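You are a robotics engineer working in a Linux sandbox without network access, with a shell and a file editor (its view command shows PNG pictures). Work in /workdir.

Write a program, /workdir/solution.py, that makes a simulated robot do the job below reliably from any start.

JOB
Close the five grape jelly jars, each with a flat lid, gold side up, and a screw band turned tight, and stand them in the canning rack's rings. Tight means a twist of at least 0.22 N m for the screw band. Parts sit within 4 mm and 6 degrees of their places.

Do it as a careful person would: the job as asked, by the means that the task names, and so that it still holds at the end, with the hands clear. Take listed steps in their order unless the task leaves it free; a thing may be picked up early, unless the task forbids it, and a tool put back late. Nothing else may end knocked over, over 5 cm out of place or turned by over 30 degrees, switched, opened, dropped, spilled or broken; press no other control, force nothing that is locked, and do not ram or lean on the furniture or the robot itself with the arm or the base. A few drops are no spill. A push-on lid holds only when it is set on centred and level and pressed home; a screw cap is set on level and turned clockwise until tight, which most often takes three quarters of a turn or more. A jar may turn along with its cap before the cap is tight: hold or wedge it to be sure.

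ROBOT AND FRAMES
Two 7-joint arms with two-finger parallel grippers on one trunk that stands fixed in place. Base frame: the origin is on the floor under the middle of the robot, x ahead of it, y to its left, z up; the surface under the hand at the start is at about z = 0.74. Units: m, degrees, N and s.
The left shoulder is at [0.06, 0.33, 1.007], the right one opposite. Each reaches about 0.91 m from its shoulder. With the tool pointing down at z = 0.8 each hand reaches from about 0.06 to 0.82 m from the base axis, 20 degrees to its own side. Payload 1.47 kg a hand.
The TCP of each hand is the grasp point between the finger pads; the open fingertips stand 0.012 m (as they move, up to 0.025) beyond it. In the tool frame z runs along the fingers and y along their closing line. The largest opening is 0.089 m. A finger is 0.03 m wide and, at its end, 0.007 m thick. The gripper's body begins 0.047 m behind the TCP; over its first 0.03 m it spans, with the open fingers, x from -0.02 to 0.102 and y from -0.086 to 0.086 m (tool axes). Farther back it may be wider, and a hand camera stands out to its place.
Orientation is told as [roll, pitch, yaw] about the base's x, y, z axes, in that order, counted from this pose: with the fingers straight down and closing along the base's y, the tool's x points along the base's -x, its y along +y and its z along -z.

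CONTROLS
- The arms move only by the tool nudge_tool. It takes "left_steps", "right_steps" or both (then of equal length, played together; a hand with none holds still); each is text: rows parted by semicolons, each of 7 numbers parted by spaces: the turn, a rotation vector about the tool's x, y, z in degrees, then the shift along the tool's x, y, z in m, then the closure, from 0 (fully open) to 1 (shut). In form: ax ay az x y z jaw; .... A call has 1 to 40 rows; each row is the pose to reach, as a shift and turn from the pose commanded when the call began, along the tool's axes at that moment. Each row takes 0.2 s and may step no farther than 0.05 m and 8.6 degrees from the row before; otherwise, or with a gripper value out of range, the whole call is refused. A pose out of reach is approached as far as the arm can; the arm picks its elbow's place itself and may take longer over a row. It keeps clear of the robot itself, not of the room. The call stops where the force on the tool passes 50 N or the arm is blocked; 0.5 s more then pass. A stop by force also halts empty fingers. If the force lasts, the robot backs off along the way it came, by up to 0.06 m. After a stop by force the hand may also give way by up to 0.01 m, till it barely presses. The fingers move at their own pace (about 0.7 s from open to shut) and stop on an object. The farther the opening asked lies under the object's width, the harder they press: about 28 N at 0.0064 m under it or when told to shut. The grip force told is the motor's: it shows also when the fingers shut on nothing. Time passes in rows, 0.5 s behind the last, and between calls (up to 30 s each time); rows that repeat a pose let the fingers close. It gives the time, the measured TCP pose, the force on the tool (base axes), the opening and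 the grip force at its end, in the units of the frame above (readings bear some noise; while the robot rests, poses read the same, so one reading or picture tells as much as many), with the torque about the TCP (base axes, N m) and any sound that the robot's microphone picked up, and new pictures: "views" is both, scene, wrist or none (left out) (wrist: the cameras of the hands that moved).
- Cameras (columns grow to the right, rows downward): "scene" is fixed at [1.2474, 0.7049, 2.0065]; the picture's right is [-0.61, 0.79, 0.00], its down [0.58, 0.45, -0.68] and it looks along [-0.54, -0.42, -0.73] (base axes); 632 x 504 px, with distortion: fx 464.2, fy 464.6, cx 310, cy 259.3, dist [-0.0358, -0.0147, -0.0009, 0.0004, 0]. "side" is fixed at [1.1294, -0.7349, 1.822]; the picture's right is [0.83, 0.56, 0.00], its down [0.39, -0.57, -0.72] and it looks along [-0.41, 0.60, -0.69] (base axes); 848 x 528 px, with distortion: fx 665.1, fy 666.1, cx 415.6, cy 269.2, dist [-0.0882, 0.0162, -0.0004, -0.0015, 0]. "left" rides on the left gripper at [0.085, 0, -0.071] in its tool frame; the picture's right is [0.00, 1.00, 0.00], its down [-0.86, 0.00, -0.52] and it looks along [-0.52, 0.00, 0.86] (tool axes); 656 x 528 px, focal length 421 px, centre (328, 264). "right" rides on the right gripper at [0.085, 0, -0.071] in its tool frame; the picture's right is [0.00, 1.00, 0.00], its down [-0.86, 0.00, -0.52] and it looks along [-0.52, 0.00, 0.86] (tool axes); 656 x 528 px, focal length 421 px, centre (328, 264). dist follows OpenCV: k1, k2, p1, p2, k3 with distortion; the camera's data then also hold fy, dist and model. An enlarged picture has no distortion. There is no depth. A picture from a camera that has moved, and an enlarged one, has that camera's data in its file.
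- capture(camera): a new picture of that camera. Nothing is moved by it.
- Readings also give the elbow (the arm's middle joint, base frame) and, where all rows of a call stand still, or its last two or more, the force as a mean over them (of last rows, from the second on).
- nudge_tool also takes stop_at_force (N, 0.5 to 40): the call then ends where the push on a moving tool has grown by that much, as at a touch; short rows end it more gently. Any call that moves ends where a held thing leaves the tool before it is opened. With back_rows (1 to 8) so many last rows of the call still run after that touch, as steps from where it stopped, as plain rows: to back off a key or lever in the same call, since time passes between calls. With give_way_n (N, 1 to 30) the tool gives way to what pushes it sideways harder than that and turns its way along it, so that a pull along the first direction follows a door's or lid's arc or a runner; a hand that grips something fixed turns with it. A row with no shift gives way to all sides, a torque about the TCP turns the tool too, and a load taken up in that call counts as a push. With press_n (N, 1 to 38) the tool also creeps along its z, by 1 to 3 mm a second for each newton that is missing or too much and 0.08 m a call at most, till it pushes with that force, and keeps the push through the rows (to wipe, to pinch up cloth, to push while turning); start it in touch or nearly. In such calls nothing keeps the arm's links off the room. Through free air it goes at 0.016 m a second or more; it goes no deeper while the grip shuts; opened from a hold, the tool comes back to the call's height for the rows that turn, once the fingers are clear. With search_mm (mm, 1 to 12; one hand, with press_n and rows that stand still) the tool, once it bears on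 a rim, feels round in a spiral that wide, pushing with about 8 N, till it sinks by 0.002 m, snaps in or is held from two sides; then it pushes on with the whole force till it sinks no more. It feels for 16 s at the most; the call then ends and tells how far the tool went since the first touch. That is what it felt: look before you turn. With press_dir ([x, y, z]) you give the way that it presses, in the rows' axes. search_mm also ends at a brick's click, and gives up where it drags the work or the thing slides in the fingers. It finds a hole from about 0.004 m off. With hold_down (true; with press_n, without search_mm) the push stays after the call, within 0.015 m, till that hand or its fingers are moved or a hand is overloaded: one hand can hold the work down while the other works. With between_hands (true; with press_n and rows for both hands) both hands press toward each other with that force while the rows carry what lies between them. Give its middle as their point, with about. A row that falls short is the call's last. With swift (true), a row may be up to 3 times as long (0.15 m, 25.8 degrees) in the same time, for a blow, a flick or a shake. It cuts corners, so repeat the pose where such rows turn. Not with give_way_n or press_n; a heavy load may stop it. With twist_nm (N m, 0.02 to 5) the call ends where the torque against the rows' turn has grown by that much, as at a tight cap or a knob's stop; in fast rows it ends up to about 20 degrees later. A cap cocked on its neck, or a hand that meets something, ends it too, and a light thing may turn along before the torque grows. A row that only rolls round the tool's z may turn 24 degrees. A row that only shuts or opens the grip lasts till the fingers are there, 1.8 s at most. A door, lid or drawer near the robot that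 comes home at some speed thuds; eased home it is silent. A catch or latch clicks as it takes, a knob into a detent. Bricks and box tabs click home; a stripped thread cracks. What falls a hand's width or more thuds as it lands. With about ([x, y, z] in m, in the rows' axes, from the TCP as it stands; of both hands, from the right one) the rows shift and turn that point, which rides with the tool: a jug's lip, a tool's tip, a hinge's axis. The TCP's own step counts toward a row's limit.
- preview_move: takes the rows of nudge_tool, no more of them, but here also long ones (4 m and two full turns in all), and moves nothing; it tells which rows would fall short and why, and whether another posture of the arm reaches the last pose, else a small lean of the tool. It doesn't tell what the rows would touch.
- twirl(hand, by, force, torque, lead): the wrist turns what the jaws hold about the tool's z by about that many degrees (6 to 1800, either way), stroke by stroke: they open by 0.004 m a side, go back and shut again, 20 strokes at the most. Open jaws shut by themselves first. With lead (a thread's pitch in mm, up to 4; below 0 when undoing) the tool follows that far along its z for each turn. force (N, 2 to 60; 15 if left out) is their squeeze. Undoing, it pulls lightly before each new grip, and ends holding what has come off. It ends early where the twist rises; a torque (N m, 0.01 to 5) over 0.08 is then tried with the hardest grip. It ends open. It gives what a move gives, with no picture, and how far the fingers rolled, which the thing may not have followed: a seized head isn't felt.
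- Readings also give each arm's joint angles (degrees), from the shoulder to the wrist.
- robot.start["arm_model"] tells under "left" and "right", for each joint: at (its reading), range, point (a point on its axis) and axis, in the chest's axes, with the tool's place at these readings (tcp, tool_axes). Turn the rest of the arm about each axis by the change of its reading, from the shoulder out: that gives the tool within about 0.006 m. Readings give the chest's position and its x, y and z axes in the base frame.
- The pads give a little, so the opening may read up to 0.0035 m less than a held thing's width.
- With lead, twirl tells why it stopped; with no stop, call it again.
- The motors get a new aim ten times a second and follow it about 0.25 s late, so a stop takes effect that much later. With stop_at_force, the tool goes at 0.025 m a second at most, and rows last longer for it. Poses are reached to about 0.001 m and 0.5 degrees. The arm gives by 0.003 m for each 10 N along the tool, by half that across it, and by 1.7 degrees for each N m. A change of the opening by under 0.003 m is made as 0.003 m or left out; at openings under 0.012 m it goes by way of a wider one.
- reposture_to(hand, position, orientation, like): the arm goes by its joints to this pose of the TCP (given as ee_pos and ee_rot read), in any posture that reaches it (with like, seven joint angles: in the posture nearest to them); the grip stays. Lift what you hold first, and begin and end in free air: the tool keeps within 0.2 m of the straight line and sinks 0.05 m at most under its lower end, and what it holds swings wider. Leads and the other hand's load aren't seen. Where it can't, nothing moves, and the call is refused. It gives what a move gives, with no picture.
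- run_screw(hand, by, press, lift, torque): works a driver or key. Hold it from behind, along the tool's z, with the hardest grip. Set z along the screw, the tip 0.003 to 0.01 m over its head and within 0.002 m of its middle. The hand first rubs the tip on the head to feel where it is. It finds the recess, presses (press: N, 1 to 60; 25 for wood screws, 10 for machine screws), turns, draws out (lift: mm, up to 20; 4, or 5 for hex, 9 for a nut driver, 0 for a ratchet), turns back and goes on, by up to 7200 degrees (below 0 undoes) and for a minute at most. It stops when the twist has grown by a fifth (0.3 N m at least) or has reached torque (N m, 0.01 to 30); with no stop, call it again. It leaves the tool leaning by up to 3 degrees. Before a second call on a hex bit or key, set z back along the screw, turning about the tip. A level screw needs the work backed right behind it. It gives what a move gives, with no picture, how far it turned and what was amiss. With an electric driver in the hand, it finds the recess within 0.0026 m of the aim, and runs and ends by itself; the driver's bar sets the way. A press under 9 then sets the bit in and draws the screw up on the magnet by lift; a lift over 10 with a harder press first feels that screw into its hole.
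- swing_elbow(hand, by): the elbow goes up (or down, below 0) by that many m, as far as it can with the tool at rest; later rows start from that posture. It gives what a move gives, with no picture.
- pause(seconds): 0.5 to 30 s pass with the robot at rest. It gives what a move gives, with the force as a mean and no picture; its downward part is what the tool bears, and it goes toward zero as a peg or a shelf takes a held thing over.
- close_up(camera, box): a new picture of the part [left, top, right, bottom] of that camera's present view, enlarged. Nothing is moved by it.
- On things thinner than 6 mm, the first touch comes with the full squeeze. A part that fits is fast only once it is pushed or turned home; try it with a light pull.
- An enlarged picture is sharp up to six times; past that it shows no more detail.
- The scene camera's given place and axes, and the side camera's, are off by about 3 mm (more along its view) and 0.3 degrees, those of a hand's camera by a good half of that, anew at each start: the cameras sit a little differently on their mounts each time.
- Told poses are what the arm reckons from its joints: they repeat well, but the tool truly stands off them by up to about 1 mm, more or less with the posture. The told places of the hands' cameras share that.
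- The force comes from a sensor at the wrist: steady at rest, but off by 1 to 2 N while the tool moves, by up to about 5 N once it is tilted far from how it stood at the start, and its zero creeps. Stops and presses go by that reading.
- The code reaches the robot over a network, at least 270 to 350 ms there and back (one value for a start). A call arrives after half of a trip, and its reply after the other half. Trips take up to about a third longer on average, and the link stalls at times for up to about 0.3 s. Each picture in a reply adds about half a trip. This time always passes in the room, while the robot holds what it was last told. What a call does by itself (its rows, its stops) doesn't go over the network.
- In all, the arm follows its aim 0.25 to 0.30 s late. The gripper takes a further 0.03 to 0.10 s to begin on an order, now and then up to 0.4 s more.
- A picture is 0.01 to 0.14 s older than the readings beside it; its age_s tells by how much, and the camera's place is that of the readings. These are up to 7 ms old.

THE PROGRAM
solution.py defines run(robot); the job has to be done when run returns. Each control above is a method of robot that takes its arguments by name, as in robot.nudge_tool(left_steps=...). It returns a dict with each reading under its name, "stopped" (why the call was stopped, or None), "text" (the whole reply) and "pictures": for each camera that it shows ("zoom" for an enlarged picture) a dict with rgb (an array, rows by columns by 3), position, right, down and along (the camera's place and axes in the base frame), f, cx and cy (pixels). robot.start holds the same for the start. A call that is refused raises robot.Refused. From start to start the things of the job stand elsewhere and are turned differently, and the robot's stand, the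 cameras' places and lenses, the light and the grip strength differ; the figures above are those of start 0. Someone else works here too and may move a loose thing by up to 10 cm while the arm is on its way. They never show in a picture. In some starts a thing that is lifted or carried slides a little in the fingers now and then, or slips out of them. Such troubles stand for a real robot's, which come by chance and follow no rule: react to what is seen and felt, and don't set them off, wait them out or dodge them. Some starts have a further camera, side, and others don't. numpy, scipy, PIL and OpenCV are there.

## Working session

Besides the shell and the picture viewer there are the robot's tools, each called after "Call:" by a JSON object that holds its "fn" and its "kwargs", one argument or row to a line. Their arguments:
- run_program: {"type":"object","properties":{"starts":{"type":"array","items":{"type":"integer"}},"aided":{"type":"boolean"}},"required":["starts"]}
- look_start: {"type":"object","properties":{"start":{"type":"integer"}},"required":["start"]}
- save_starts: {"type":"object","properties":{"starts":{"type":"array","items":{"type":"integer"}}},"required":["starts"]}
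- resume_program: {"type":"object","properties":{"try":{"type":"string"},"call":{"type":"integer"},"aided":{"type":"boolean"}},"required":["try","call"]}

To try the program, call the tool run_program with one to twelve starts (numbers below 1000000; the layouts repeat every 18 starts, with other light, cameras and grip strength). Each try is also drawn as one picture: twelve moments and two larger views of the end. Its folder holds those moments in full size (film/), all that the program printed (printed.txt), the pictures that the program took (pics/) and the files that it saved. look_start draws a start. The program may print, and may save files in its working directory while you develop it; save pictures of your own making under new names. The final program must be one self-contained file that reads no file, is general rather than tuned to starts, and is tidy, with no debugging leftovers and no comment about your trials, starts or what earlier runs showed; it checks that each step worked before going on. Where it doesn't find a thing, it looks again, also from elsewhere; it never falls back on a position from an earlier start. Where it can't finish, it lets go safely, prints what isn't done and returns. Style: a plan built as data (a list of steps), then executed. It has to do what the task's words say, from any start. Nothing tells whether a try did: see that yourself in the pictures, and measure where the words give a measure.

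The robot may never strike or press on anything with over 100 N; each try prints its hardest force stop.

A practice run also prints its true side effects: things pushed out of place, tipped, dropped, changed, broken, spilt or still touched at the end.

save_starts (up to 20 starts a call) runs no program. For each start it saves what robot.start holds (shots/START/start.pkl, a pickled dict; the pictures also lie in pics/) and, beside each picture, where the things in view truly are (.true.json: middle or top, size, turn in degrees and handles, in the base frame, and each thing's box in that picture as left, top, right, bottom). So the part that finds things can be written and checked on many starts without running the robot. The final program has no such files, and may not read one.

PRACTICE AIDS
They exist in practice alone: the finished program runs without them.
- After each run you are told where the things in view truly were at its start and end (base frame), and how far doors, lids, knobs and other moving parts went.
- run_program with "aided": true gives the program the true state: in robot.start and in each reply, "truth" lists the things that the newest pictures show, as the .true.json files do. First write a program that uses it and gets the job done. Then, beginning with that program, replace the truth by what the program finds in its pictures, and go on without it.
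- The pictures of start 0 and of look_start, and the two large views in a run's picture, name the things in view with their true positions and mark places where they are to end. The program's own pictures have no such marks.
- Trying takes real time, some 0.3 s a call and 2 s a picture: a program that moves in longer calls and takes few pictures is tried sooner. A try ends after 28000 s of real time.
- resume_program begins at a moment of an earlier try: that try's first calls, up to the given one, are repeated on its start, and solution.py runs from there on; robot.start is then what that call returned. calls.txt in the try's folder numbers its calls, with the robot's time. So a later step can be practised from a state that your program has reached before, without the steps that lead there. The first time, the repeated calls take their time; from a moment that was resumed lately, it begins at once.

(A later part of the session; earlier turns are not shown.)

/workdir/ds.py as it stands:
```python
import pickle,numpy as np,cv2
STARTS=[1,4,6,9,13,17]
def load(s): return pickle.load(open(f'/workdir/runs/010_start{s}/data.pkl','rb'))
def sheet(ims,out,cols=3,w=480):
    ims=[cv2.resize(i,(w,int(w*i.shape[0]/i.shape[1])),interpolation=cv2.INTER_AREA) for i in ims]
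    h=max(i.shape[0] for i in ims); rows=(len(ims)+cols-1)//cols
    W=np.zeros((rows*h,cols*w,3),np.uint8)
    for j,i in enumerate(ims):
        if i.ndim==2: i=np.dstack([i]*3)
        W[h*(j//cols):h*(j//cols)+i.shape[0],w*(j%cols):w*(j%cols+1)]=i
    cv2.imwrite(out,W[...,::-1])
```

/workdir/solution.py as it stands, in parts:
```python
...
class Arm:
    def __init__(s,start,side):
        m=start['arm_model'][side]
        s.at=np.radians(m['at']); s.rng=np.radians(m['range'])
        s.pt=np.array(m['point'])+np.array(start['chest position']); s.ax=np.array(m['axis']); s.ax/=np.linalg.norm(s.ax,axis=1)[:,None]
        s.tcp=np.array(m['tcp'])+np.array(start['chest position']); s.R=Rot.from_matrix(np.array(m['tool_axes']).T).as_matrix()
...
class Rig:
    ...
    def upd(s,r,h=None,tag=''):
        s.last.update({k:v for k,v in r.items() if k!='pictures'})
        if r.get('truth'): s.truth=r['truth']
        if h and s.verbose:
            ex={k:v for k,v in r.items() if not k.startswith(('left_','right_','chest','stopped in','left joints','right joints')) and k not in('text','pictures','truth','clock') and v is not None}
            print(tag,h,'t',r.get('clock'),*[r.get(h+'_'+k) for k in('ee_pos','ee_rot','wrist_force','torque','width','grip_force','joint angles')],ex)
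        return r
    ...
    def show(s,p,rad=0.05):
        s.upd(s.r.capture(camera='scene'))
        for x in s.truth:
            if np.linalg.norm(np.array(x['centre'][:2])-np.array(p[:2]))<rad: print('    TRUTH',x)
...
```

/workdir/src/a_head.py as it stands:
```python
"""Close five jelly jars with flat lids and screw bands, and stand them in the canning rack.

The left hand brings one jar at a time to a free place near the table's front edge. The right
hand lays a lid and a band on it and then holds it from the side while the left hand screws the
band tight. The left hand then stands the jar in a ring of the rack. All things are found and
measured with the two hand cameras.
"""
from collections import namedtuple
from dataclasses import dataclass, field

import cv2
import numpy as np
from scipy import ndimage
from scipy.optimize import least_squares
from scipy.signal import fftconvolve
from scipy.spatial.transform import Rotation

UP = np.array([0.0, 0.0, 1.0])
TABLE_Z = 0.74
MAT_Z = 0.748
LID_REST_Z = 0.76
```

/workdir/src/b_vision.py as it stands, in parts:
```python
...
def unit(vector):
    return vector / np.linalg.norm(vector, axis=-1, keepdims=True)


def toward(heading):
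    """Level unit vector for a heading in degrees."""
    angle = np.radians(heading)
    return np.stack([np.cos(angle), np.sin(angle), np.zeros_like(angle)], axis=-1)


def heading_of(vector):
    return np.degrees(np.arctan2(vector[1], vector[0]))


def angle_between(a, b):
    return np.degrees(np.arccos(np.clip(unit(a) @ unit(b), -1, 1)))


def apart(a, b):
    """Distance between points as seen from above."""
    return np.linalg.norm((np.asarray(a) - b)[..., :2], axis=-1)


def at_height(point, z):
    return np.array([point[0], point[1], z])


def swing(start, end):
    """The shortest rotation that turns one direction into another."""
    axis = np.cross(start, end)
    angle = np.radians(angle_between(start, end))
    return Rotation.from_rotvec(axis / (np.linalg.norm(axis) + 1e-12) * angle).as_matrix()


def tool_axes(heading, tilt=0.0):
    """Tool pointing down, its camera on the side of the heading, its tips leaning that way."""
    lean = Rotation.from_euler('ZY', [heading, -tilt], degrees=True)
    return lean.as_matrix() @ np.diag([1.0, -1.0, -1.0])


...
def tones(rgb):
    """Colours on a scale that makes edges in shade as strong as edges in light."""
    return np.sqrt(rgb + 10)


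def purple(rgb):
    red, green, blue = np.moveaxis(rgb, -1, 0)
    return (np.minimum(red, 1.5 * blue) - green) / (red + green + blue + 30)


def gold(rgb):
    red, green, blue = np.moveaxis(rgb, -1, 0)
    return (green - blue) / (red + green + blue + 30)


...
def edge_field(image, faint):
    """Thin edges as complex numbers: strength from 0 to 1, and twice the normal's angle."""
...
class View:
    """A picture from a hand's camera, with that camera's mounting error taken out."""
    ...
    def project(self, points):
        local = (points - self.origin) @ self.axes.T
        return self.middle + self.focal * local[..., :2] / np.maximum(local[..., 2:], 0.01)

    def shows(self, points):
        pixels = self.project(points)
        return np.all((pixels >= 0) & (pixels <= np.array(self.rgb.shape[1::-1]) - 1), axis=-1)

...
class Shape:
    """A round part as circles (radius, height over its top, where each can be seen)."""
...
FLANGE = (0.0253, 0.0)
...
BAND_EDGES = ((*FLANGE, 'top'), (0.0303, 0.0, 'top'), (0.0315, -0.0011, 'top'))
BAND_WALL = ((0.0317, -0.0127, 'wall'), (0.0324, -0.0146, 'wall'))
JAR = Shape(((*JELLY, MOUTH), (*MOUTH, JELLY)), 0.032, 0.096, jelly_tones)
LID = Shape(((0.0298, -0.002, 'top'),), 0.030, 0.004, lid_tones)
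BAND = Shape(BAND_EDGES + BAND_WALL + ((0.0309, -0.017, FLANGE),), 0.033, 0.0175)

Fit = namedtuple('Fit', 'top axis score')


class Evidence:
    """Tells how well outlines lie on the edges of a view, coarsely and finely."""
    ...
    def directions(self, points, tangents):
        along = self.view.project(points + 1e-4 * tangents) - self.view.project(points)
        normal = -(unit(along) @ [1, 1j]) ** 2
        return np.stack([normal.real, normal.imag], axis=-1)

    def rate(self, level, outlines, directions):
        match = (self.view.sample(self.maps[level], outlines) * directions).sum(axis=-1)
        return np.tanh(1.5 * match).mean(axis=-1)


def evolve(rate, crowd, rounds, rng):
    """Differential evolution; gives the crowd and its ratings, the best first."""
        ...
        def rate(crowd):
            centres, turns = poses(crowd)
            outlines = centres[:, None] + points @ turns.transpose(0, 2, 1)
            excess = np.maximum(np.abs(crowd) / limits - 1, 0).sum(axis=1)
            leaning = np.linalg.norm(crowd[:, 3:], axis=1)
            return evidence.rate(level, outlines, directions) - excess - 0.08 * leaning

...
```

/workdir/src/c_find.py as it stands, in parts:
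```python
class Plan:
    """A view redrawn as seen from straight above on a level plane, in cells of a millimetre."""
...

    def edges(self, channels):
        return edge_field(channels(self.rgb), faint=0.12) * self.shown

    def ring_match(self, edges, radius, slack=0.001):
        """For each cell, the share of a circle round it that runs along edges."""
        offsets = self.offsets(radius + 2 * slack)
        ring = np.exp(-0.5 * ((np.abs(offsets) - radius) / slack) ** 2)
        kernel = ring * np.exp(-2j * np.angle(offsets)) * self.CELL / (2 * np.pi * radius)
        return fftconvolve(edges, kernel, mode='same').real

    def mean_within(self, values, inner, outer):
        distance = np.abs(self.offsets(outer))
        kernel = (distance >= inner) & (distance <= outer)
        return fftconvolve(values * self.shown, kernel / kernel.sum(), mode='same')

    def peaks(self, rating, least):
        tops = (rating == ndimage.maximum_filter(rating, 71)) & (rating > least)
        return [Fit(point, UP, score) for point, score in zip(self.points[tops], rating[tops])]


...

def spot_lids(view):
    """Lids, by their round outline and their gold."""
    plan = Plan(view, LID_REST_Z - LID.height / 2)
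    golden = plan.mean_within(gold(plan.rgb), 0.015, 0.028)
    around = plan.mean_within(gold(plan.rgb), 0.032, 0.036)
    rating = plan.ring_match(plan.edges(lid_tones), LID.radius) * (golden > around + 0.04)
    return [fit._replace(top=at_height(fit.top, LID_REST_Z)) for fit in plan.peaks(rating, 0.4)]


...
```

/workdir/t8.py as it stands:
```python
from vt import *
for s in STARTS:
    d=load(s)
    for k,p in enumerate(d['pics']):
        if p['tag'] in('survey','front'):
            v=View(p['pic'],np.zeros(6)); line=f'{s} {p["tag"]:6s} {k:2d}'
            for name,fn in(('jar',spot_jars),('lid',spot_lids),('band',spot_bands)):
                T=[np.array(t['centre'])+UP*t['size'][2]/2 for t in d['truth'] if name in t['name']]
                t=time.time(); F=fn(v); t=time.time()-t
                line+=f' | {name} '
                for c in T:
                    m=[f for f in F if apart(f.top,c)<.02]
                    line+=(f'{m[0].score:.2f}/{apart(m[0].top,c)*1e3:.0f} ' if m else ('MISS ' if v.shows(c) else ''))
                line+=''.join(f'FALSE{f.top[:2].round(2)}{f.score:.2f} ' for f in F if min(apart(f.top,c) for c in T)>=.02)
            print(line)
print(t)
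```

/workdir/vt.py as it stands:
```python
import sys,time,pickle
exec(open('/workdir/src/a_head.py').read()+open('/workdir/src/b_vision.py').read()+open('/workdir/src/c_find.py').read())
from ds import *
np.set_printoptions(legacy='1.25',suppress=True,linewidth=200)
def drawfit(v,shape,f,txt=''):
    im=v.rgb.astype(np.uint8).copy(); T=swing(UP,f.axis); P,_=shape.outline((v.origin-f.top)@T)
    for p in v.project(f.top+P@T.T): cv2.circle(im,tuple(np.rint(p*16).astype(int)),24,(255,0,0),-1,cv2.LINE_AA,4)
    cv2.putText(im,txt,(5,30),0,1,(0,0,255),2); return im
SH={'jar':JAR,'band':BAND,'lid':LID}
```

```bash
cd /workdir && python3 - <<'E'
s=open('src/c_find.py').read()
i=s.index('def spot_lids')
s=s[:i]+'''def golden_disc(plan):
    """For each cell, whether a lid-sized disc round it is gold."""
    tint = gold(plan.rgb)
    inside, rim, around = (plan.mean_within(tint, *span)
                           for span in ((0, 0.028), (0.026, 0.03), (0.032, 0.036)))
    return (inside > around + 0.04) | (rim > 0.1)


def spot_lids(view):
    """Lids, by their round outline and their gold."""
    plan = Plan(view, LID_REST_Z)
    return plan.peaks(plan.ring_match(plan.edges(), LID.radius) * golden_disc(plan), 0.42)


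def spot_bands(view):
    """Bands, by the two edges of their grey flange."""
    plan = Plan(view, MAT_Z + BAND.height)
    edges = plan.edges()
    rating = np.minimum(plan.ring_match(edges, FLANGE[0]), plan.ring_match(edges, 0.0312))
    over_jelly = plan.mean_within(purple(plan.rgb), 0, 0.02) > 0.05
    return plan.peaks(rating * ~golden_disc(plan) * ~over_jelly, 0.42)
'''
s=s.replace("def edges(self, channels):\n        return edge_field(channels(self.rgb), faint=0.12)","def edges(self):\n        return edge_field(tones(self.rgb), faint=0.12)")
open('src/c_find.py','w').write(s)
E
python3 t8.py | grep -E "MISS|FALSE" | cut -c1-200
cat > t10.py <<'E'
from vt import *
from scipy.optimize import minimize
M=pickle.load(open('mounts.pkl','rb'))
def model(g,part=None):
    Rc,rr,rz,rw,ro,oz,ow,ri,bz,bs,bw=g
    S=toward(np.arange(0,360,6.)); T=np.cross(UP,S); P=[];Tn=[]
    for k in range(5):
        for e in(-rw,rw): P.append(Rc*toward(72.*k)+(rr+e)*S+rz*UP);Tn.append(T)
    for e in(-ow,ow):
        P.append((ro+e)*S+oz*UP);Tn.append(T);P.append((ri+e)*S+oz*UP);Tn.append(T)
    for k in range(-5,6):
        h=np.sqrt(0.11**2-(k*.02)**2)
        for e in(-bw,bw):
            y=np.linspace(-h,h,14); P.append(np.c_[np.full(14,k*bs+e),y,np.full(14,bz)]);Tn.append(np.tile([0,1.,0],(14,1)))
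    return np.concatenate(P),np.concatenate(Tn)
g0=np.array([.075,.0353,.031,.0013,.112,.003,.0015,.04,.004,.02,.001])
ims=[]
for s in STARTS:
    P=[p for p in load(s)['pics'] if p['tag']=='rack']; t=P[0]['thing']; c=np.array(t['centre']); c[2]=.74
    E=[Evidence(View(p['pic'],M[s,'left']),tones,c,(.0012,.0005,.0003)) for p in P]
    def sc(x,l):
        R=Rotation.from_euler('z',x[3]*10).as_matrix(); p,tn=model(x[4:]); W=x[:3]+p@R.T
        return -np.mean([e.rate(l,W[None],e.directions(W,tn@R.T))[0] for e in E])
    x=min([np.r_[c,np.radians(t['yaw']+a)/10,g0] for a in(90,-90)],key=lambda x:sc(x,0))
    x[:4]=minimize(lambda y:sc(np.r_[y,g0],0),x[:4],method='Nelder-Mead',options=dict(initial_simplex=x[:4]+np.r_[np.zeros((1,4)),np.eye(4)*.001],xatol=1e-5)).x
    for l in(1,2):
        x=x+1e-3*minimize(lambda y:sc(x+y*1e-3,l)+1e-3*(x[9]+y[9]*1e-3-.003)**2*1e6,np.zeros(15),method='Powell',bounds=[(-1.5,1.5)]*15,options=dict(xtol=.02,maxiter=4)).x
    print(s,((x[:3]-c)*1e3).round(1),((np.degrees(x[3]*10)-t['yaw'])%360).round(1),(x[4:]*1e3).round(1),-sc(x,2).round(2))
    R=Rotation.from_euler('z',x[3]*10).as_matrix(); v=E[1].view; im=v.rgb.astype(np.uint8).copy()
    for p in v.project(x[:3]+model(x[4:])[0]@R.T): cv2.circle(im,tuple(np.rint(p*16).astype(int)),12,(255,0,0),-1,cv2.LINE_AA,4)
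    ims.append(im)
sheet(ims,'v/a.png',3,656)
E
python3 t10.py
```

```text
1 survey  1 | jar 0.87/2 0.98/1  | lid 0.78/1 0.67/3 0.65/2 0.66/1 0.66/1  | band 0.85/1 0.82/1 MISS 0.87/1 0.72/1 
1 survey 16 | jar 0.86/1 MISS 0.97/2 1.00/2  | lid 0.70/3 0.71/4 0.52/8 0.61/4 0.62/7  | band MISS 0.44/4 0.45/3 0.64/3 0.69/4 
4 survey  1 | jar 0.99/4 MISS  | lid 0.78/2 0.69/3 0.63/3 0.67/4 0.64/4  | band 0.78/1 0.84/1 0.80/2 0.84/3 0.72/2 
6 survey  0 | jar  | lid 0.69/5 0.70/3 0.63/3 0.63/3 0.66/3  | band MISS 0.76/4 0.73/4 0.73/3 0.77/4 
6 survey  1 | jar  | lid 0.71/4 0.70/4 0.61/6 0.60/4 0.62/4  | band 0.73/3 0.76/4 MISS 0.81/4 0.78/4 
6 survey 16 | jar MISS 0.95/1 0.99/2  | lid 0.70/4 0.57/6 0.57/6 0.59/6 0.58/9  | band 0.67/4 MISS 0.65/7 0.56/5 0.61/5 
17 survey  0 | jar  | lid 0.83/2 0.89/2 0.74/2 0.84/1 0.83/1  | band MISS 0.72/1 0.59/3 0.64/1 0.86/2 
17 survey 20 | jar 1.00/4 MISS 1.00/5 0.92/11 1.00/4  | lid  | band 
17 survey 21 | jar 0.93/5 MISS 0.95/5 0.99/5  | lid 0.70/5 0.62/3 0.51/8 0.71/2 0.69/2  | band 0.74/5 MISS 0.53/2 0.70/4 
17 front  22 | jar 0.98/4  | lid 0.69/1 0.48/0 0.70/1  | band 0.47/4 MISS 0.67/2 
1 [-1.3 -1.1 -1.6] 89.6 [ 75.   35.4  31.2   1.  112.1   2.7   1.   39.9   3.6  20.    1. ] 0.51
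4 [-0.5  0.3 -4.2] 90.3 [ 74.9  35.3  31.2   1.  111.8   2.9   0.9  39.8   4.3  20.    1. ] 0.51
6 [-1.  -0.8 -1.9] 89.8 [ 74.3  35.   32.7   0.9 111.6   2.9   0.7  39.3   4.   20.1   0. ] 0.51
9 [ 0.4 -0.6 -1.1] 90.3 [ 74.6  35.2  32.2   0.9 111.5   3.4   0.8  39.8   2.4  20.1   0.9] 0.52
13 [-1.   0.1 -1.1] 90.3 [ 74.9  35.4  31.1   1.1 111.7   2.7   1.   39.9   4.3  20.    1.2] 0.52
17 [-0.7 -0.9 -1.8] 89.6 [ 75.1  35.5  30.8   1.  112.2   2.4   1.   40.    5.8  19.9   1. ] 0.49
```

View /workdir/v/a.png

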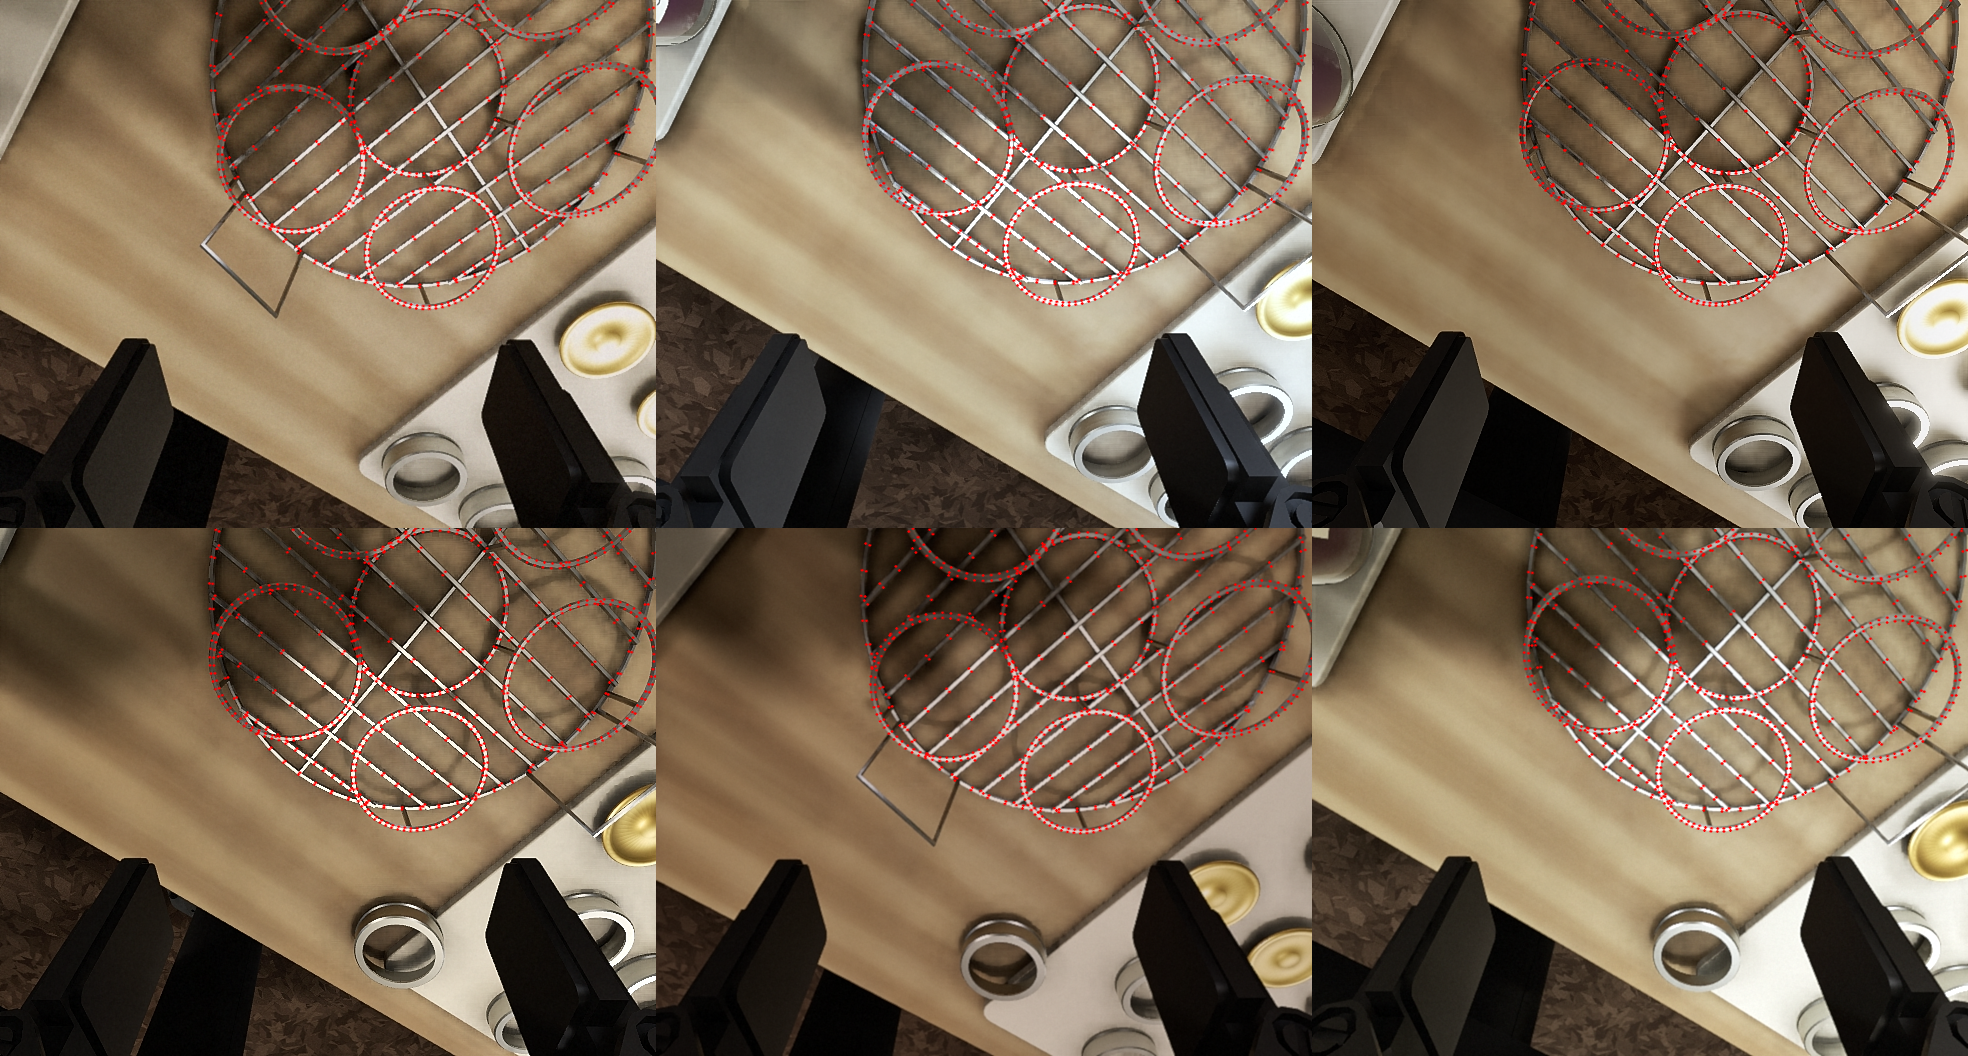

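```bash
cd /workdir && cat >> src/c_find.py <<'E'


def in_sight(view, points, balls):
    """Which points the view shows past the balls, given as rows of x, y, z and radius."""
    rays = points - view.origin
    centres = balls[:, :3] - view.origin
    depth = unit(rays) @ centres.T
    covered = (centres ** 2).sum(axis=1) - depth ** 2 < balls[:, 3] ** 2
    nearer = depth < np.linalg.norm(rays, axis=1, keepdims=True)
    return view.shows(points) & ~(covered & nearer).any(axis=1)


@dataclass(frozen=True)
class Rack:
    """The canning rack: the middle of its foot, and the heading of its first ring."""
    centre: np.ndarray
    heading: float
    score: float = 0.0

    RADIUS = 0.112
    RING_HEIGHT = 0.031
    FLOOR_HEIGHT = 0.004

    def ring(self, index):
        """Where the foot of a jar stands in a ring."""
        return self.centre + 0.075 * toward(self.heading + 72.0 * index) + self.FLOOR_HEIGHT * UP

    def handles(self):
        bearings = self.heading + np.array([80.0, 90.0, 100.0, -80.0, -90.0, -100.0])
        return self.centre + 0.12 * toward(bearings) + 0.063 * UP

    def wires(self):
        """Points along the wires, and the wires' directions there."""
        circles = [(at_height(self.ring(k), self.centre[2] + self.RING_HEIGHT), 0.0354)
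                   for k in range(5)]
        circles += [(self.centre + 0.002 * UP, radius) for radius in (0.04, self.RADIUS)]
        spokes = toward(self.heading + np.arange(0, 360, 5.0))
        points = [middle + radius * spokes for middle, radius in circles]
        tangents = [np.cross(UP, spokes)] * len(circles)
        first, across = toward(self.heading), toward(self.heading + 90.0)
        for offset, direction in [(0.02 * k * first, across) for k in range(-5, 6)] + [(0, first)]:
            steps = np.linspace(-1, 1, 14)[:, None] * np.sqrt(0.108 ** 2 - np.sum(offset ** 2))
            points.append(self.centre + offset + steps * direction + 0.003 * UP)
            tangents.append(np.tile(direction, (14, 1)))
        return np.concatenate(points), np.concatenate(tangents)


def fit_rack(view, guess, balls, evidence=None):
    """The rack's place and turn, searched for near a guess."""
    rng = np.random.default_rng(0)
    evidence = evidence or Evidence(view, tones, guess.centre, (0.0025, 0.0013))
    points, tangents = guess.wires()
    seen = in_sight(view, points, balls)
    if seen.sum() < 60:
        return Rack(guess.centre, guess.heading)
    points, directions = points[seen], evidence.directions(points[seen], tangents[seen])
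    limits = np.array([0.007, 0.007, 0.004, np.radians(4)])
    crowd = rng.uniform(-1, 1, (1500, 4)) * limits
    for level, size in enumerate((100, 50)):
        def rate(crowd):
            turns = Rotation.from_rotvec(crowd[:, 3:] * UP).as_matrix()
            wires = (points - guess.centre) @ turns.transpose(0, 2, 1) + guess.centre
            excess = np.maximum(np.abs(crowd) / limits - 1, 0).sum(axis=1)
            return evidence.rate(level, wires + crowd[:, None, :3], directions) - excess

        crowd = np.r_[crowd, rng.choice(crowd, 300) + rng.normal(size=(300, 4)) * limits / 8]
        crowd, ratings = evolve(rate, crowd[np.argsort(-rate(crowd))[:size]], 20, rng)
    return Rack(guess.centre + crowd[0, :3], guess.heading + np.degrees(crowd[0, 3]), ratings[0])


def spot_rack(view, balls):
    """The rack, wherever it stands in the view: first its round foot, then its turn."""
    plan = Plan(view, TABLE_Z + 0.002)
    feet = plan.peaks(plan.ring_match(plan.edges(), Rack.RADIUS, slack=0.0015), 0.1)
    best = Rack(np.zeros(3), 0.0)
    for foot in sorted(feet, key=lambda fit: -fit.score)[:3]:
        centre = at_height(foot.top, TABLE_Z)
        evidence = Evidence(view, tones, centre, (0.0025, 0.0013))

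        def rate(rack):
            points, tangents = rack.wires()
            return evidence.rate(0, points[None], evidence.directions(points, tangents))[0]

        rough = max((Rack(centre, heading) for heading in np.arange(0, 180, 2.0)), key=rate)
        for heading in rough.heading + np.arange(0, 360, 36.0):
            best = max(best, fit_rack(view, Rack(centre, heading), balls, evidence),
                       key=lambda rack: rack.score)
        if best.score > RACK_FOUND:
            break
    return best


def bare_table(view, rack):
    """Points on the table round the rack, and how far each is from any edge or thing."""
    plan = Plan(view, TABLE_Z)
    slope = np.linalg.norm([ndimage.gaussian_gradient_magnitude(channel, 1.2)
                            for channel in np.moveaxis(tones(plan.rgb), -1, 0)], axis=0)
    plain = ndimage.binary_erosion((slope < 0.42) & plan.shown, iterations=2)
    patches, _ = ndimage.label(plain)
    distance = apart(plan.points, rack.centre)
    front = plan.points[..., 0] < rack.centre[0]
    beside_rack = patches[plain & front & (distance > 0.118) & (distance < 0.135)]
    table = plain & (patches == np.bincount(beside_rack, minlength=1).argmax())
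    return plan.points, (ndimage.distance_transform_edt(table) + 2) * Plan.CELL
E
cat >> src/a_head.py <<'E'
RACK_FOUND = 0.55
E
cat > t11.py <<'E'
from vt import *
st=pickle.load(open('shots/0/start.pkl','rb')); print(st['arm_model']['left']['range'],st['arm_model']['right']['range'])
M=pickle.load(open('mounts.pkl','rb')); ims=[]
for s in STARTS:
    d=load(s); t=d['truth'][0]; line=''
    for k,p in enumerate(d['pics']):
        if p['tag'] in('survey','front','rack') and p['hand']=='left':
            v=View(p['pic'],M[s,p['hand']]); t0=time.time(); r=spot_rack(v,np.zeros((0,4)))
            line+=f"| {((r.centre-at_height(t['centre'],.74))*1e3).round(1)} {(r.heading-t['yaw']-90+180)%360-180:.1f} {r.score:.2f} "
            if p['tag']=='front' or (p['tag']=='survey' and p['pose'][0][1]<.2):
                P,c=bare_table(v,r); im=Plan(v,.74).rgb.astype(np.uint8); im[c<=.002,0]=255; im[c>.042,1]=255
                ims.append(cv2.resize(np.ascontiguousarray(im.transpose(1,0,2)[::-1,::-1]),(480,386)))
    print(s,line,round(time.time()-t0,1))
sheet(ims,'v/a.png',4,480)
E
python3 t11.py
```

```text
[[-175.0, 175.0], [-116.0, 118.0], [-175.0, 175.0], [-3.0, 181.0], [-175.0, 175.0], [-95.0, 178.0], [-175.0, 175.0]] [[-175.0, 175.0], [-116.0, 118.0], [-175.0, 175.0], [-3.0, 181.0], [-175.0, 175.0], [-95.0, 178.0], [-175.0, 175.0]]
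1 | [-3.1  1.1  0.9] -0.6 0.65 | [-0.9  0.2 -1. ] -0.7 0.68 | [-1.8 -0.  -0.4] -0.5 0.76 | [-1.  -1.1 -0.8] -0.5 0.90 | [-1.4 -0.5 -0.8] 0.1 0.89  2.3
4 | [ 0.3  1.5 -3. ] 0.0 0.66 | [ 0.8  1.6 -3.1] 0.2 0.63 | [-0.8  0.1 -3.8] 0.3 0.73 | [-1.   0.4 -4. ] 0.3 0.89 | [-0.4  0.7 -3.7] 0.2 0.90  2.1
6 | [-3.7 -1.4 -4. ] 0.1 0.66 | [ 0.2  0.5 -1.7] -0.2 0.65 | [ 1.  -1.  -2.7] -0.1 0.78 | [-2.  -0.7 -3.7] -0.6 0.90 | [-0.3 -0.8 -2. ] -0.2 0.90  2.1
9 | [ 2.3 -2.2 -1.5] 0.6 0.70 | [ 1.8 -2.  -1.2] -0.2 0.62 | [ 0.5 -2.4 -1.2] 0.2 0.73 | [ 0.  -0.2 -1.9] -0.0 0.90 | [ 0.5 -0.5 -0.5] 0.1 0.90  2.2
13 | [-1.5  1.9  1.2] -0.5 0.62 | [ 0.8  1.3 -1.6] 0.2 0.57 | [-1.9  0.4  0.9] 0.3 0.67 | [-0.7 -0.1 -1.2] 0.3 0.87 | [-1.2 -0.  -1.5] 0.8 0.88  2.1
17 | [ 2.8 -0.7 -2.9] -0.4 0.66 | [-0.4  1.6  0.2] -0.4 0.68 | [ 0.2  0.1 -0.8] -0.4 0.75 | [-0.8 -0.9 -1.5] -0.5 0.88 | [-0.3  0.1 -1.1] -0.2 0.88  2.2
```

View /workdir/v/a.png

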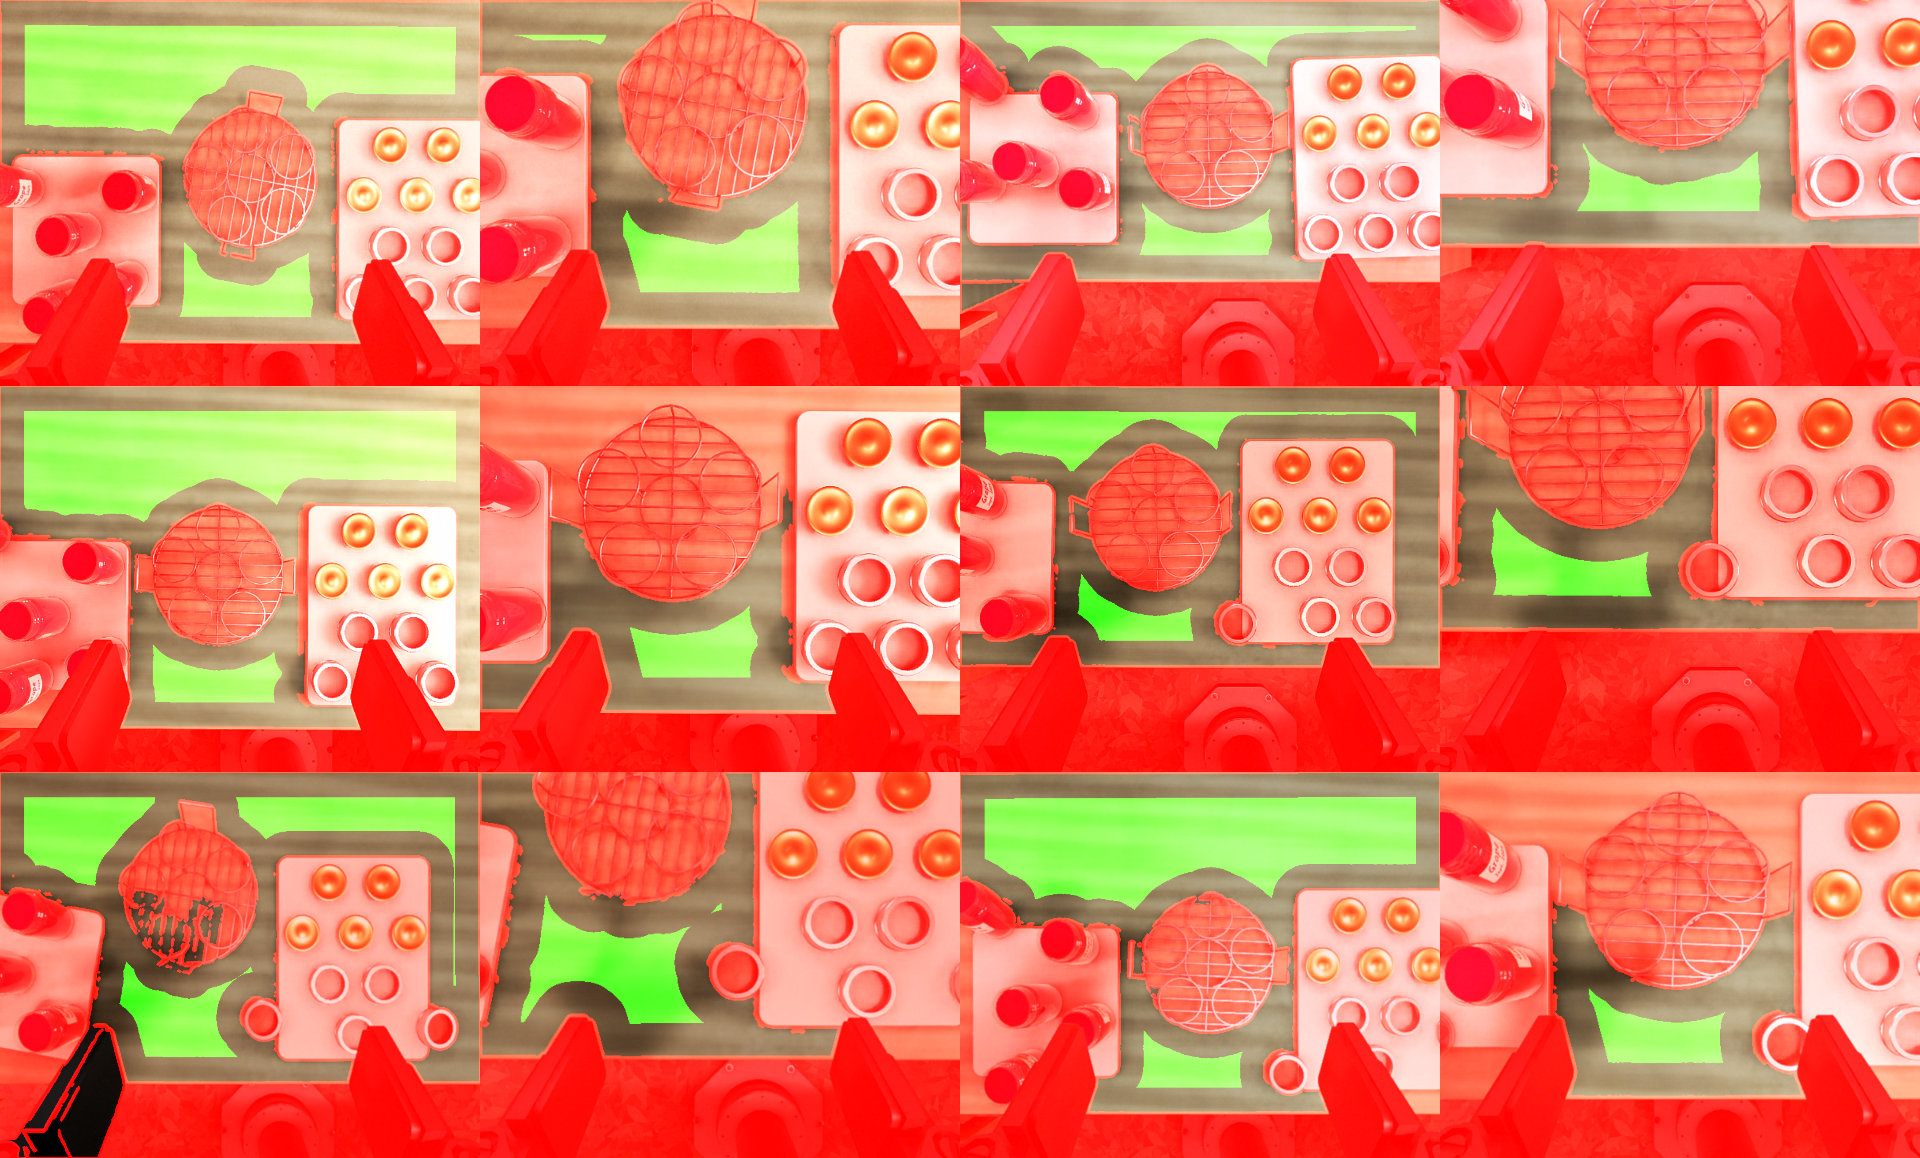

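```bash
cd /workdir && python3 - <<'E'
s=open('src/c_find.py').read()
a=s.index("    slope = np.linalg.norm([ndimage"); b=s.index("    table = plain &")
s=s[:a]+'''    shades = tones(plan.rgb)
    slope = np.linalg.norm([ndimage.gaussian_gradient_magnitude(channel, 1.2)
                            for channel in np.moveaxis(shades, -1, 0)], axis=0)
    distance = apart(plan.points, rack.centre)
    beside_rack = (distance > 0.118) & (distance < 0.135) & plan.shown
    wood = np.median(shades[beside_rack].mean(axis=-1))
    plain = (slope < 0.035 * wood) & (shades.mean(axis=-1) > 0.55 * wood) & plan.shown
    plain = ndimage.binary_erosion(plain, iterations=2)
    patches, _ = ndimage.label(plain)
    in_front = plain & beside_rack & (plan.points[..., 0] < rack.centre[0])
    table = plain & (patches == np.bincount(patches[in_front], minlength=1).argmax())
    return plan.points, (ndimage.distance_transform_edt(table) + 2) * Plan.CELL
'''
open('src/c_find.py','w').write(s)
E
sed -i 's/RACK_FOUND = 0.55/RACK_FOUND = 0.5/' src/a_head.py
cat > src/d_hand.py <<'E'


# ------------------------------------------------------------------------------------- hands

OPEN = 0.089
TIP = 0.02
PAD_HALF_WIDTH = 0.016
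TOOL_AT_ZERO = np.diag([-1.0, 1.0, -1.0])
CAMERA_PLACE = np.array([0.085, 0.0, -0.071])
CAMERA_AXES = np.array([[0.0, 1.0, 0.0], [-0.856, 0.0, -0.517], [-0.517, 0.0, 0.856]])
TOP_POSTURE = (0, -16, 0, 128, 0, 68, 0)
SIDE_POSTURE = (26, 40, 35, 135, -150, 80, 150)

Pose = namedtuple('Pose', 'position axes')
Load = namedtuple('Load', 'shape top axis')


class Trouble(Exception):
    """A step did not work out."""


def shifted(pose, offset):
    return Pose(pose.position + offset, pose.axes)


def blend(start, end, share):
    turn = Rotation.from_matrix(start.axes.T @ end.axes).as_rotvec()
    return Pose(start.position + share * (end.position - start.position),
                start.axes @ Rotation.from_rotvec(share * turn).as_matrix())


def turn_between(start, end):
    return np.degrees(Rotation.from_matrix(start.axes.T @ end.axes).magnitude())


def gripper_points(opening):
    """Points on the outside of the gripper, in the tool's frame."""
    half = opening / 2
    finger = [(x, half + thickness, z) for x in (-PAD_HALF_WIDTH, 0, PAD_HALF_WIDTH)
              for thickness, z in ((0, TIP), (0.0075, TIP), (0.014, TIP - 0.008), (0.014, -0.02))]
    knuckle = [(0, half + 0.013, -0.028), (0, half + 0.03, -0.045), (0, 0.086, -0.06)]
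    body = [(0.02, 0.05, -0.047), (-0.02, 0.05, -0.047), (0.073, 0.013, -0.066),
            (0.106, 0.013, -0.066), (-0.056, 0.03, -0.082), (-0.056, 0.03, -0.12),
            (-0.05, 0.05, -0.16), (-0.09, 0.03, -0.2), (-0.12, 0.03, -0.25)]
    one_side = np.array(finger + knuckle + body)
    return np.r_[one_side, one_side * [1, -1, 1]]


class Hand:
    """One arm with its gripper, its camera and what it holds."""

    def __init__(self, robot, name):
        self.robot = robot
        self.name = name
        self.side = 1 if name == 'left' else -1
        self.shoulder = np.array(robot.start['chest position']) + [0.06, 0.33 * self.side, 0]
        self.lens = {key: robot.start['pictures'][name][key] for key in ('f', 'cx', 'cy')}
        self.picture_size = np.array(robot.start['pictures'][name]['rgb'].shape[1::-1])
        self.reply = robot.start
        self.opening = OPEN
        self.mount = np.zeros(6)
        self.load = None
        self.sideways = False

    def reading(self, key):
        return np.array(self.reply[f'{self.name}_{key}'])

    @property
    def pose(self):
        turn = Rotation.from_euler('xyz', self.reading('ee_rot'), degrees=True)
        return Pose(self.reading('ee_pos'), turn.as_matrix() @ TOOL_AT_ZERO)

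    def bearing(self, point):
        return heading_of(point - self.shoulder)

    def stretch(self, pose):
        """How far the wrist is from the shoulder with the tool at this pose."""
        flange = pose.position - 0.247 * pose.axes[:, 2] - self.shoulder
        along = flange @ pose.axes[:, 2]
        return np.hypot(along, np.linalg.norm(flange - along * pose.axes[:, 2]) - 0.076)

    def reaches(self, pose):
        return 0.26 < self.stretch(pose) < 0.635

    def outline(self, opening=None):
        """Points on the gripper and on what it holds, in the tool's frame."""
        if self.load is None:
            return gripper_points(opening or self.opening)
        shape, top, axis = self.load
        rim = shape.radius * toward(np.arange(0, 360, 30.0)) @ swing(UP, axis).T
        return np.r_[gripper_points(2 * shape.radius), top + rim - shape.height * axis]

    def balls(self):
        """Balls that cover the fingers and what they hold, in the base frame."""
        half = float(self.reading('width')) / 2 + 0.008
        balls = [(0, side * half, z, 0.019) for side in (-1, 1) for z in (0.01, -0.005, -0.02)]
        if self.load:
            shape, top, axis = self.load
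            balls += [(*(top - depth * axis), shape.radius + 0.003)
                      for depth in np.arange(0, shape.height, 0.016)]
        balls = np.array(balls)
        return np.c_[self.pose.position + balls[:, :3] @ self.pose.axes.T, balls[:, 3]]

    def play(self, rows, **options):
        """Plays rows of (turn, shift) along the tool's axes; tells why they stopped, if so."""
        jaw = np.clip(1 - self.opening / OPEN, 0, 1)
        text = ';'.join(' '.join(f'{value:.5f}' for value in (*turn, *shift, jaw))
                        for turn, shift in rows)
        self.reply = self.robot.nudge_tool(**{f'{self.name}_steps': text}, **options)
        return self.reply['stopped']

    def follow(self, poses, step, **options):
        """Goes through the poses by steps of at most this length; tells why it stopped, if so."""
        track = [self.pose]
        for pose in poses:
            start = track[-1]
            count = int(max(np.linalg.norm(pose.position - start.position) / step,
                            turn_between(start, pose) / 7.5)) + 1
            track += [blend(start, pose, (k + 1) / count) for k in range(count)]
        track = track[1:-1] + [blend(track[-2], track[-1], 0.7), track[-1]]
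        for first in range(0, len(track), 40):
            position, axes = self.pose
            rows = [(Rotation.from_matrix(axes.T @ pose.axes).as_rotvec(degrees=True),
                     axes.T @ (pose.position - position)) for pose in track[first:first + 40]]
            stopped = self.play(rows, **options)
            if stopped:
                return stopped
        return None

    def move(self, *poses, step=0.04):
        """A move through free air, which has to arrive."""
        stopped = self.follow(poses, step)
        self.check_load()
        if stopped:
            raise Trouble(f'the {self.name} hand was stopped: {stopped}')
        if np.linalg.norm(self.pose.position - poses[-1].position) > 0.008:
            raise Trouble(f'the {self.name} hand did not reach its aim')

    def settle(self, pose):
        """A short, slow move that ends on the pose as exactly as the arm can."""
        self.move(pose, step=0.008)
        if np.linalg.norm(self.pose.position - pose.position) > 0.0005:
            self.move(pose)

    def feel_toward(self, pose, force, step=0.005):
        """A slow move that ends at a touch; tells whether there was one."""
        stopped = self.follow([pose], step, stop_at_force=force)
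        self.check_load()
        return bool(stopped)

    def rise(self, height):
        self.move(shifted(self.pose, height * UP), step=0.02)

    def grip(self, opening):
        """Sets the fingers and gives the opening that they reached."""
        self.opening = opening
        self.play([(np.zeros(3), np.zeros(3))])
        return float(self.reading('width'))

    def clamps(self, shape):
        """Whether the fingers press on something as wide as this part."""
        return (abs(self.reading('width') - 2 * shape.radius + 0.001) < 0.0035
                and self.reading('grip_force') > 6)

    def check_load(self):
        if self.load and not self.clamps(self.load.shape):
            self.load = None
            raise Trouble(f'something slipped out of the {self.name} hand')

    def let_go(self):
        width = float(self.reading('width'))
        self.load = None
        self.grip(min(width + 0.014, OPEN))

    def roll(self, angle, row, lead, **options):
        """Turns clockwise about the tool's axis, following a thread of this lead."""
        angles = np.linspace(0, angle, int(np.ceil(abs(angle) / row)) + 1)[1:]
        return self.play([(a * UP, a / 360 * lead * UP) for a in angles], **options)

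    def reposture(self, pose, posture):
        turn = Rotation.from_matrix(pose.axes @ TOOL_AT_ZERO).as_euler('xyz', degrees=True)
        self.reply = self.robot.reposture_to(hand=self.name, position=pose.position.tolist(),
                                             orientation=turn.tolist(), like=list(posture))
        self.sideways = posture is SIDE_POSTURE
        if np.linalg.norm(self.pose.position - pose.position) > 0.01:
            raise Trouble(f'the {self.name} arm did not reach its posture')

    def look(self):
        return View(self.robot.capture(camera=self.name)['pictures'][self.name], self.mount)

    def zoom(self, point, size):
        """An enlarged view of a field of this size round a point."""
        position, axes = self.pose
        local = CAMERA_AXES @ (axes.T @ (point - position) - CAMERA_PLACE)
        scale = self.lens['f'] / max(local[2], 0.03)
        half = np.minimum(scale * size / 2 * self.picture_size / self.picture_size[1],
                          self.picture_size / 2)
        middle = np.array([self.lens['cx'], self.lens['cy']]) + scale * local[:2]
        middle = np.clip(middle, half, self.picture_size - half)
        box = [int(value) for value in (*(middle - half), *(middle + half))]
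        return View(self.robot.close_up(camera=self.name, box=box)['pictures']['zoom'], self.mount)

    def held(self):
        """Where the top of the held part is, and its axis, in the base frame."""
        position, axes = self.pose
        return Fit(position + axes @ self.load.top, axes @ self.load.axis, 1.0)

    def hold(self, shape, part):
        position, axes = self.pose
        self.load = Load(shape, axes.T @ (part.top - position), axes.T @ part.axis)

    def placing(self, top, axes):
        """The pose, nearest to these axes, that has the held part upright with its top there."""
        axes = swing(axes @ self.load.axis, UP) @ axes
        return Pose(top - axes @ self.load.top, axes)


def solve_mount(sightings):
    """A camera's mounting error from (view, fit) pairs of one part, and the misfit left."""
    def misfits(unknown):
        turn = Rotation.from_rotvec(unknown[3:6]).as_matrix()
        rows = [unknown[:3] + view.told_axes @ (fit.top - view.origin) @ turn
                - view.told_axes @ (unknown[6:] - view.origin) for view, fit in sightings]
        return np.array(rows)

    def weighted(unknown):
        return np.r_[(misfits(unknown) / [3e-4, 3e-4, 6e-4]).ravel(), unknown[:6] / 0.003]

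    start = np.r_[np.zeros(6), sightings[0][1].top]
    unknown = least_squares(weighted, start, x_scale=1e-3).x
    return unknown[:6], np.abs(misfits(unknown)).max()


# ---------------------------------------------------------------------------------- planning

TRAVEL_Z = 0.885

Grasp = namedtuple('Grasp', 'pose heading tilt')


def clearance(points, posts):
    """The least gap between points and upright posts, given as rows of x, y, top and radius."""
    sideways = apart(points[:, None], posts) - posts[:, 3]
    return np.maximum(sideways, points[:, None, 2] - posts[:, 2]).min(initial=1.0)


def raised(pose, outline, z):
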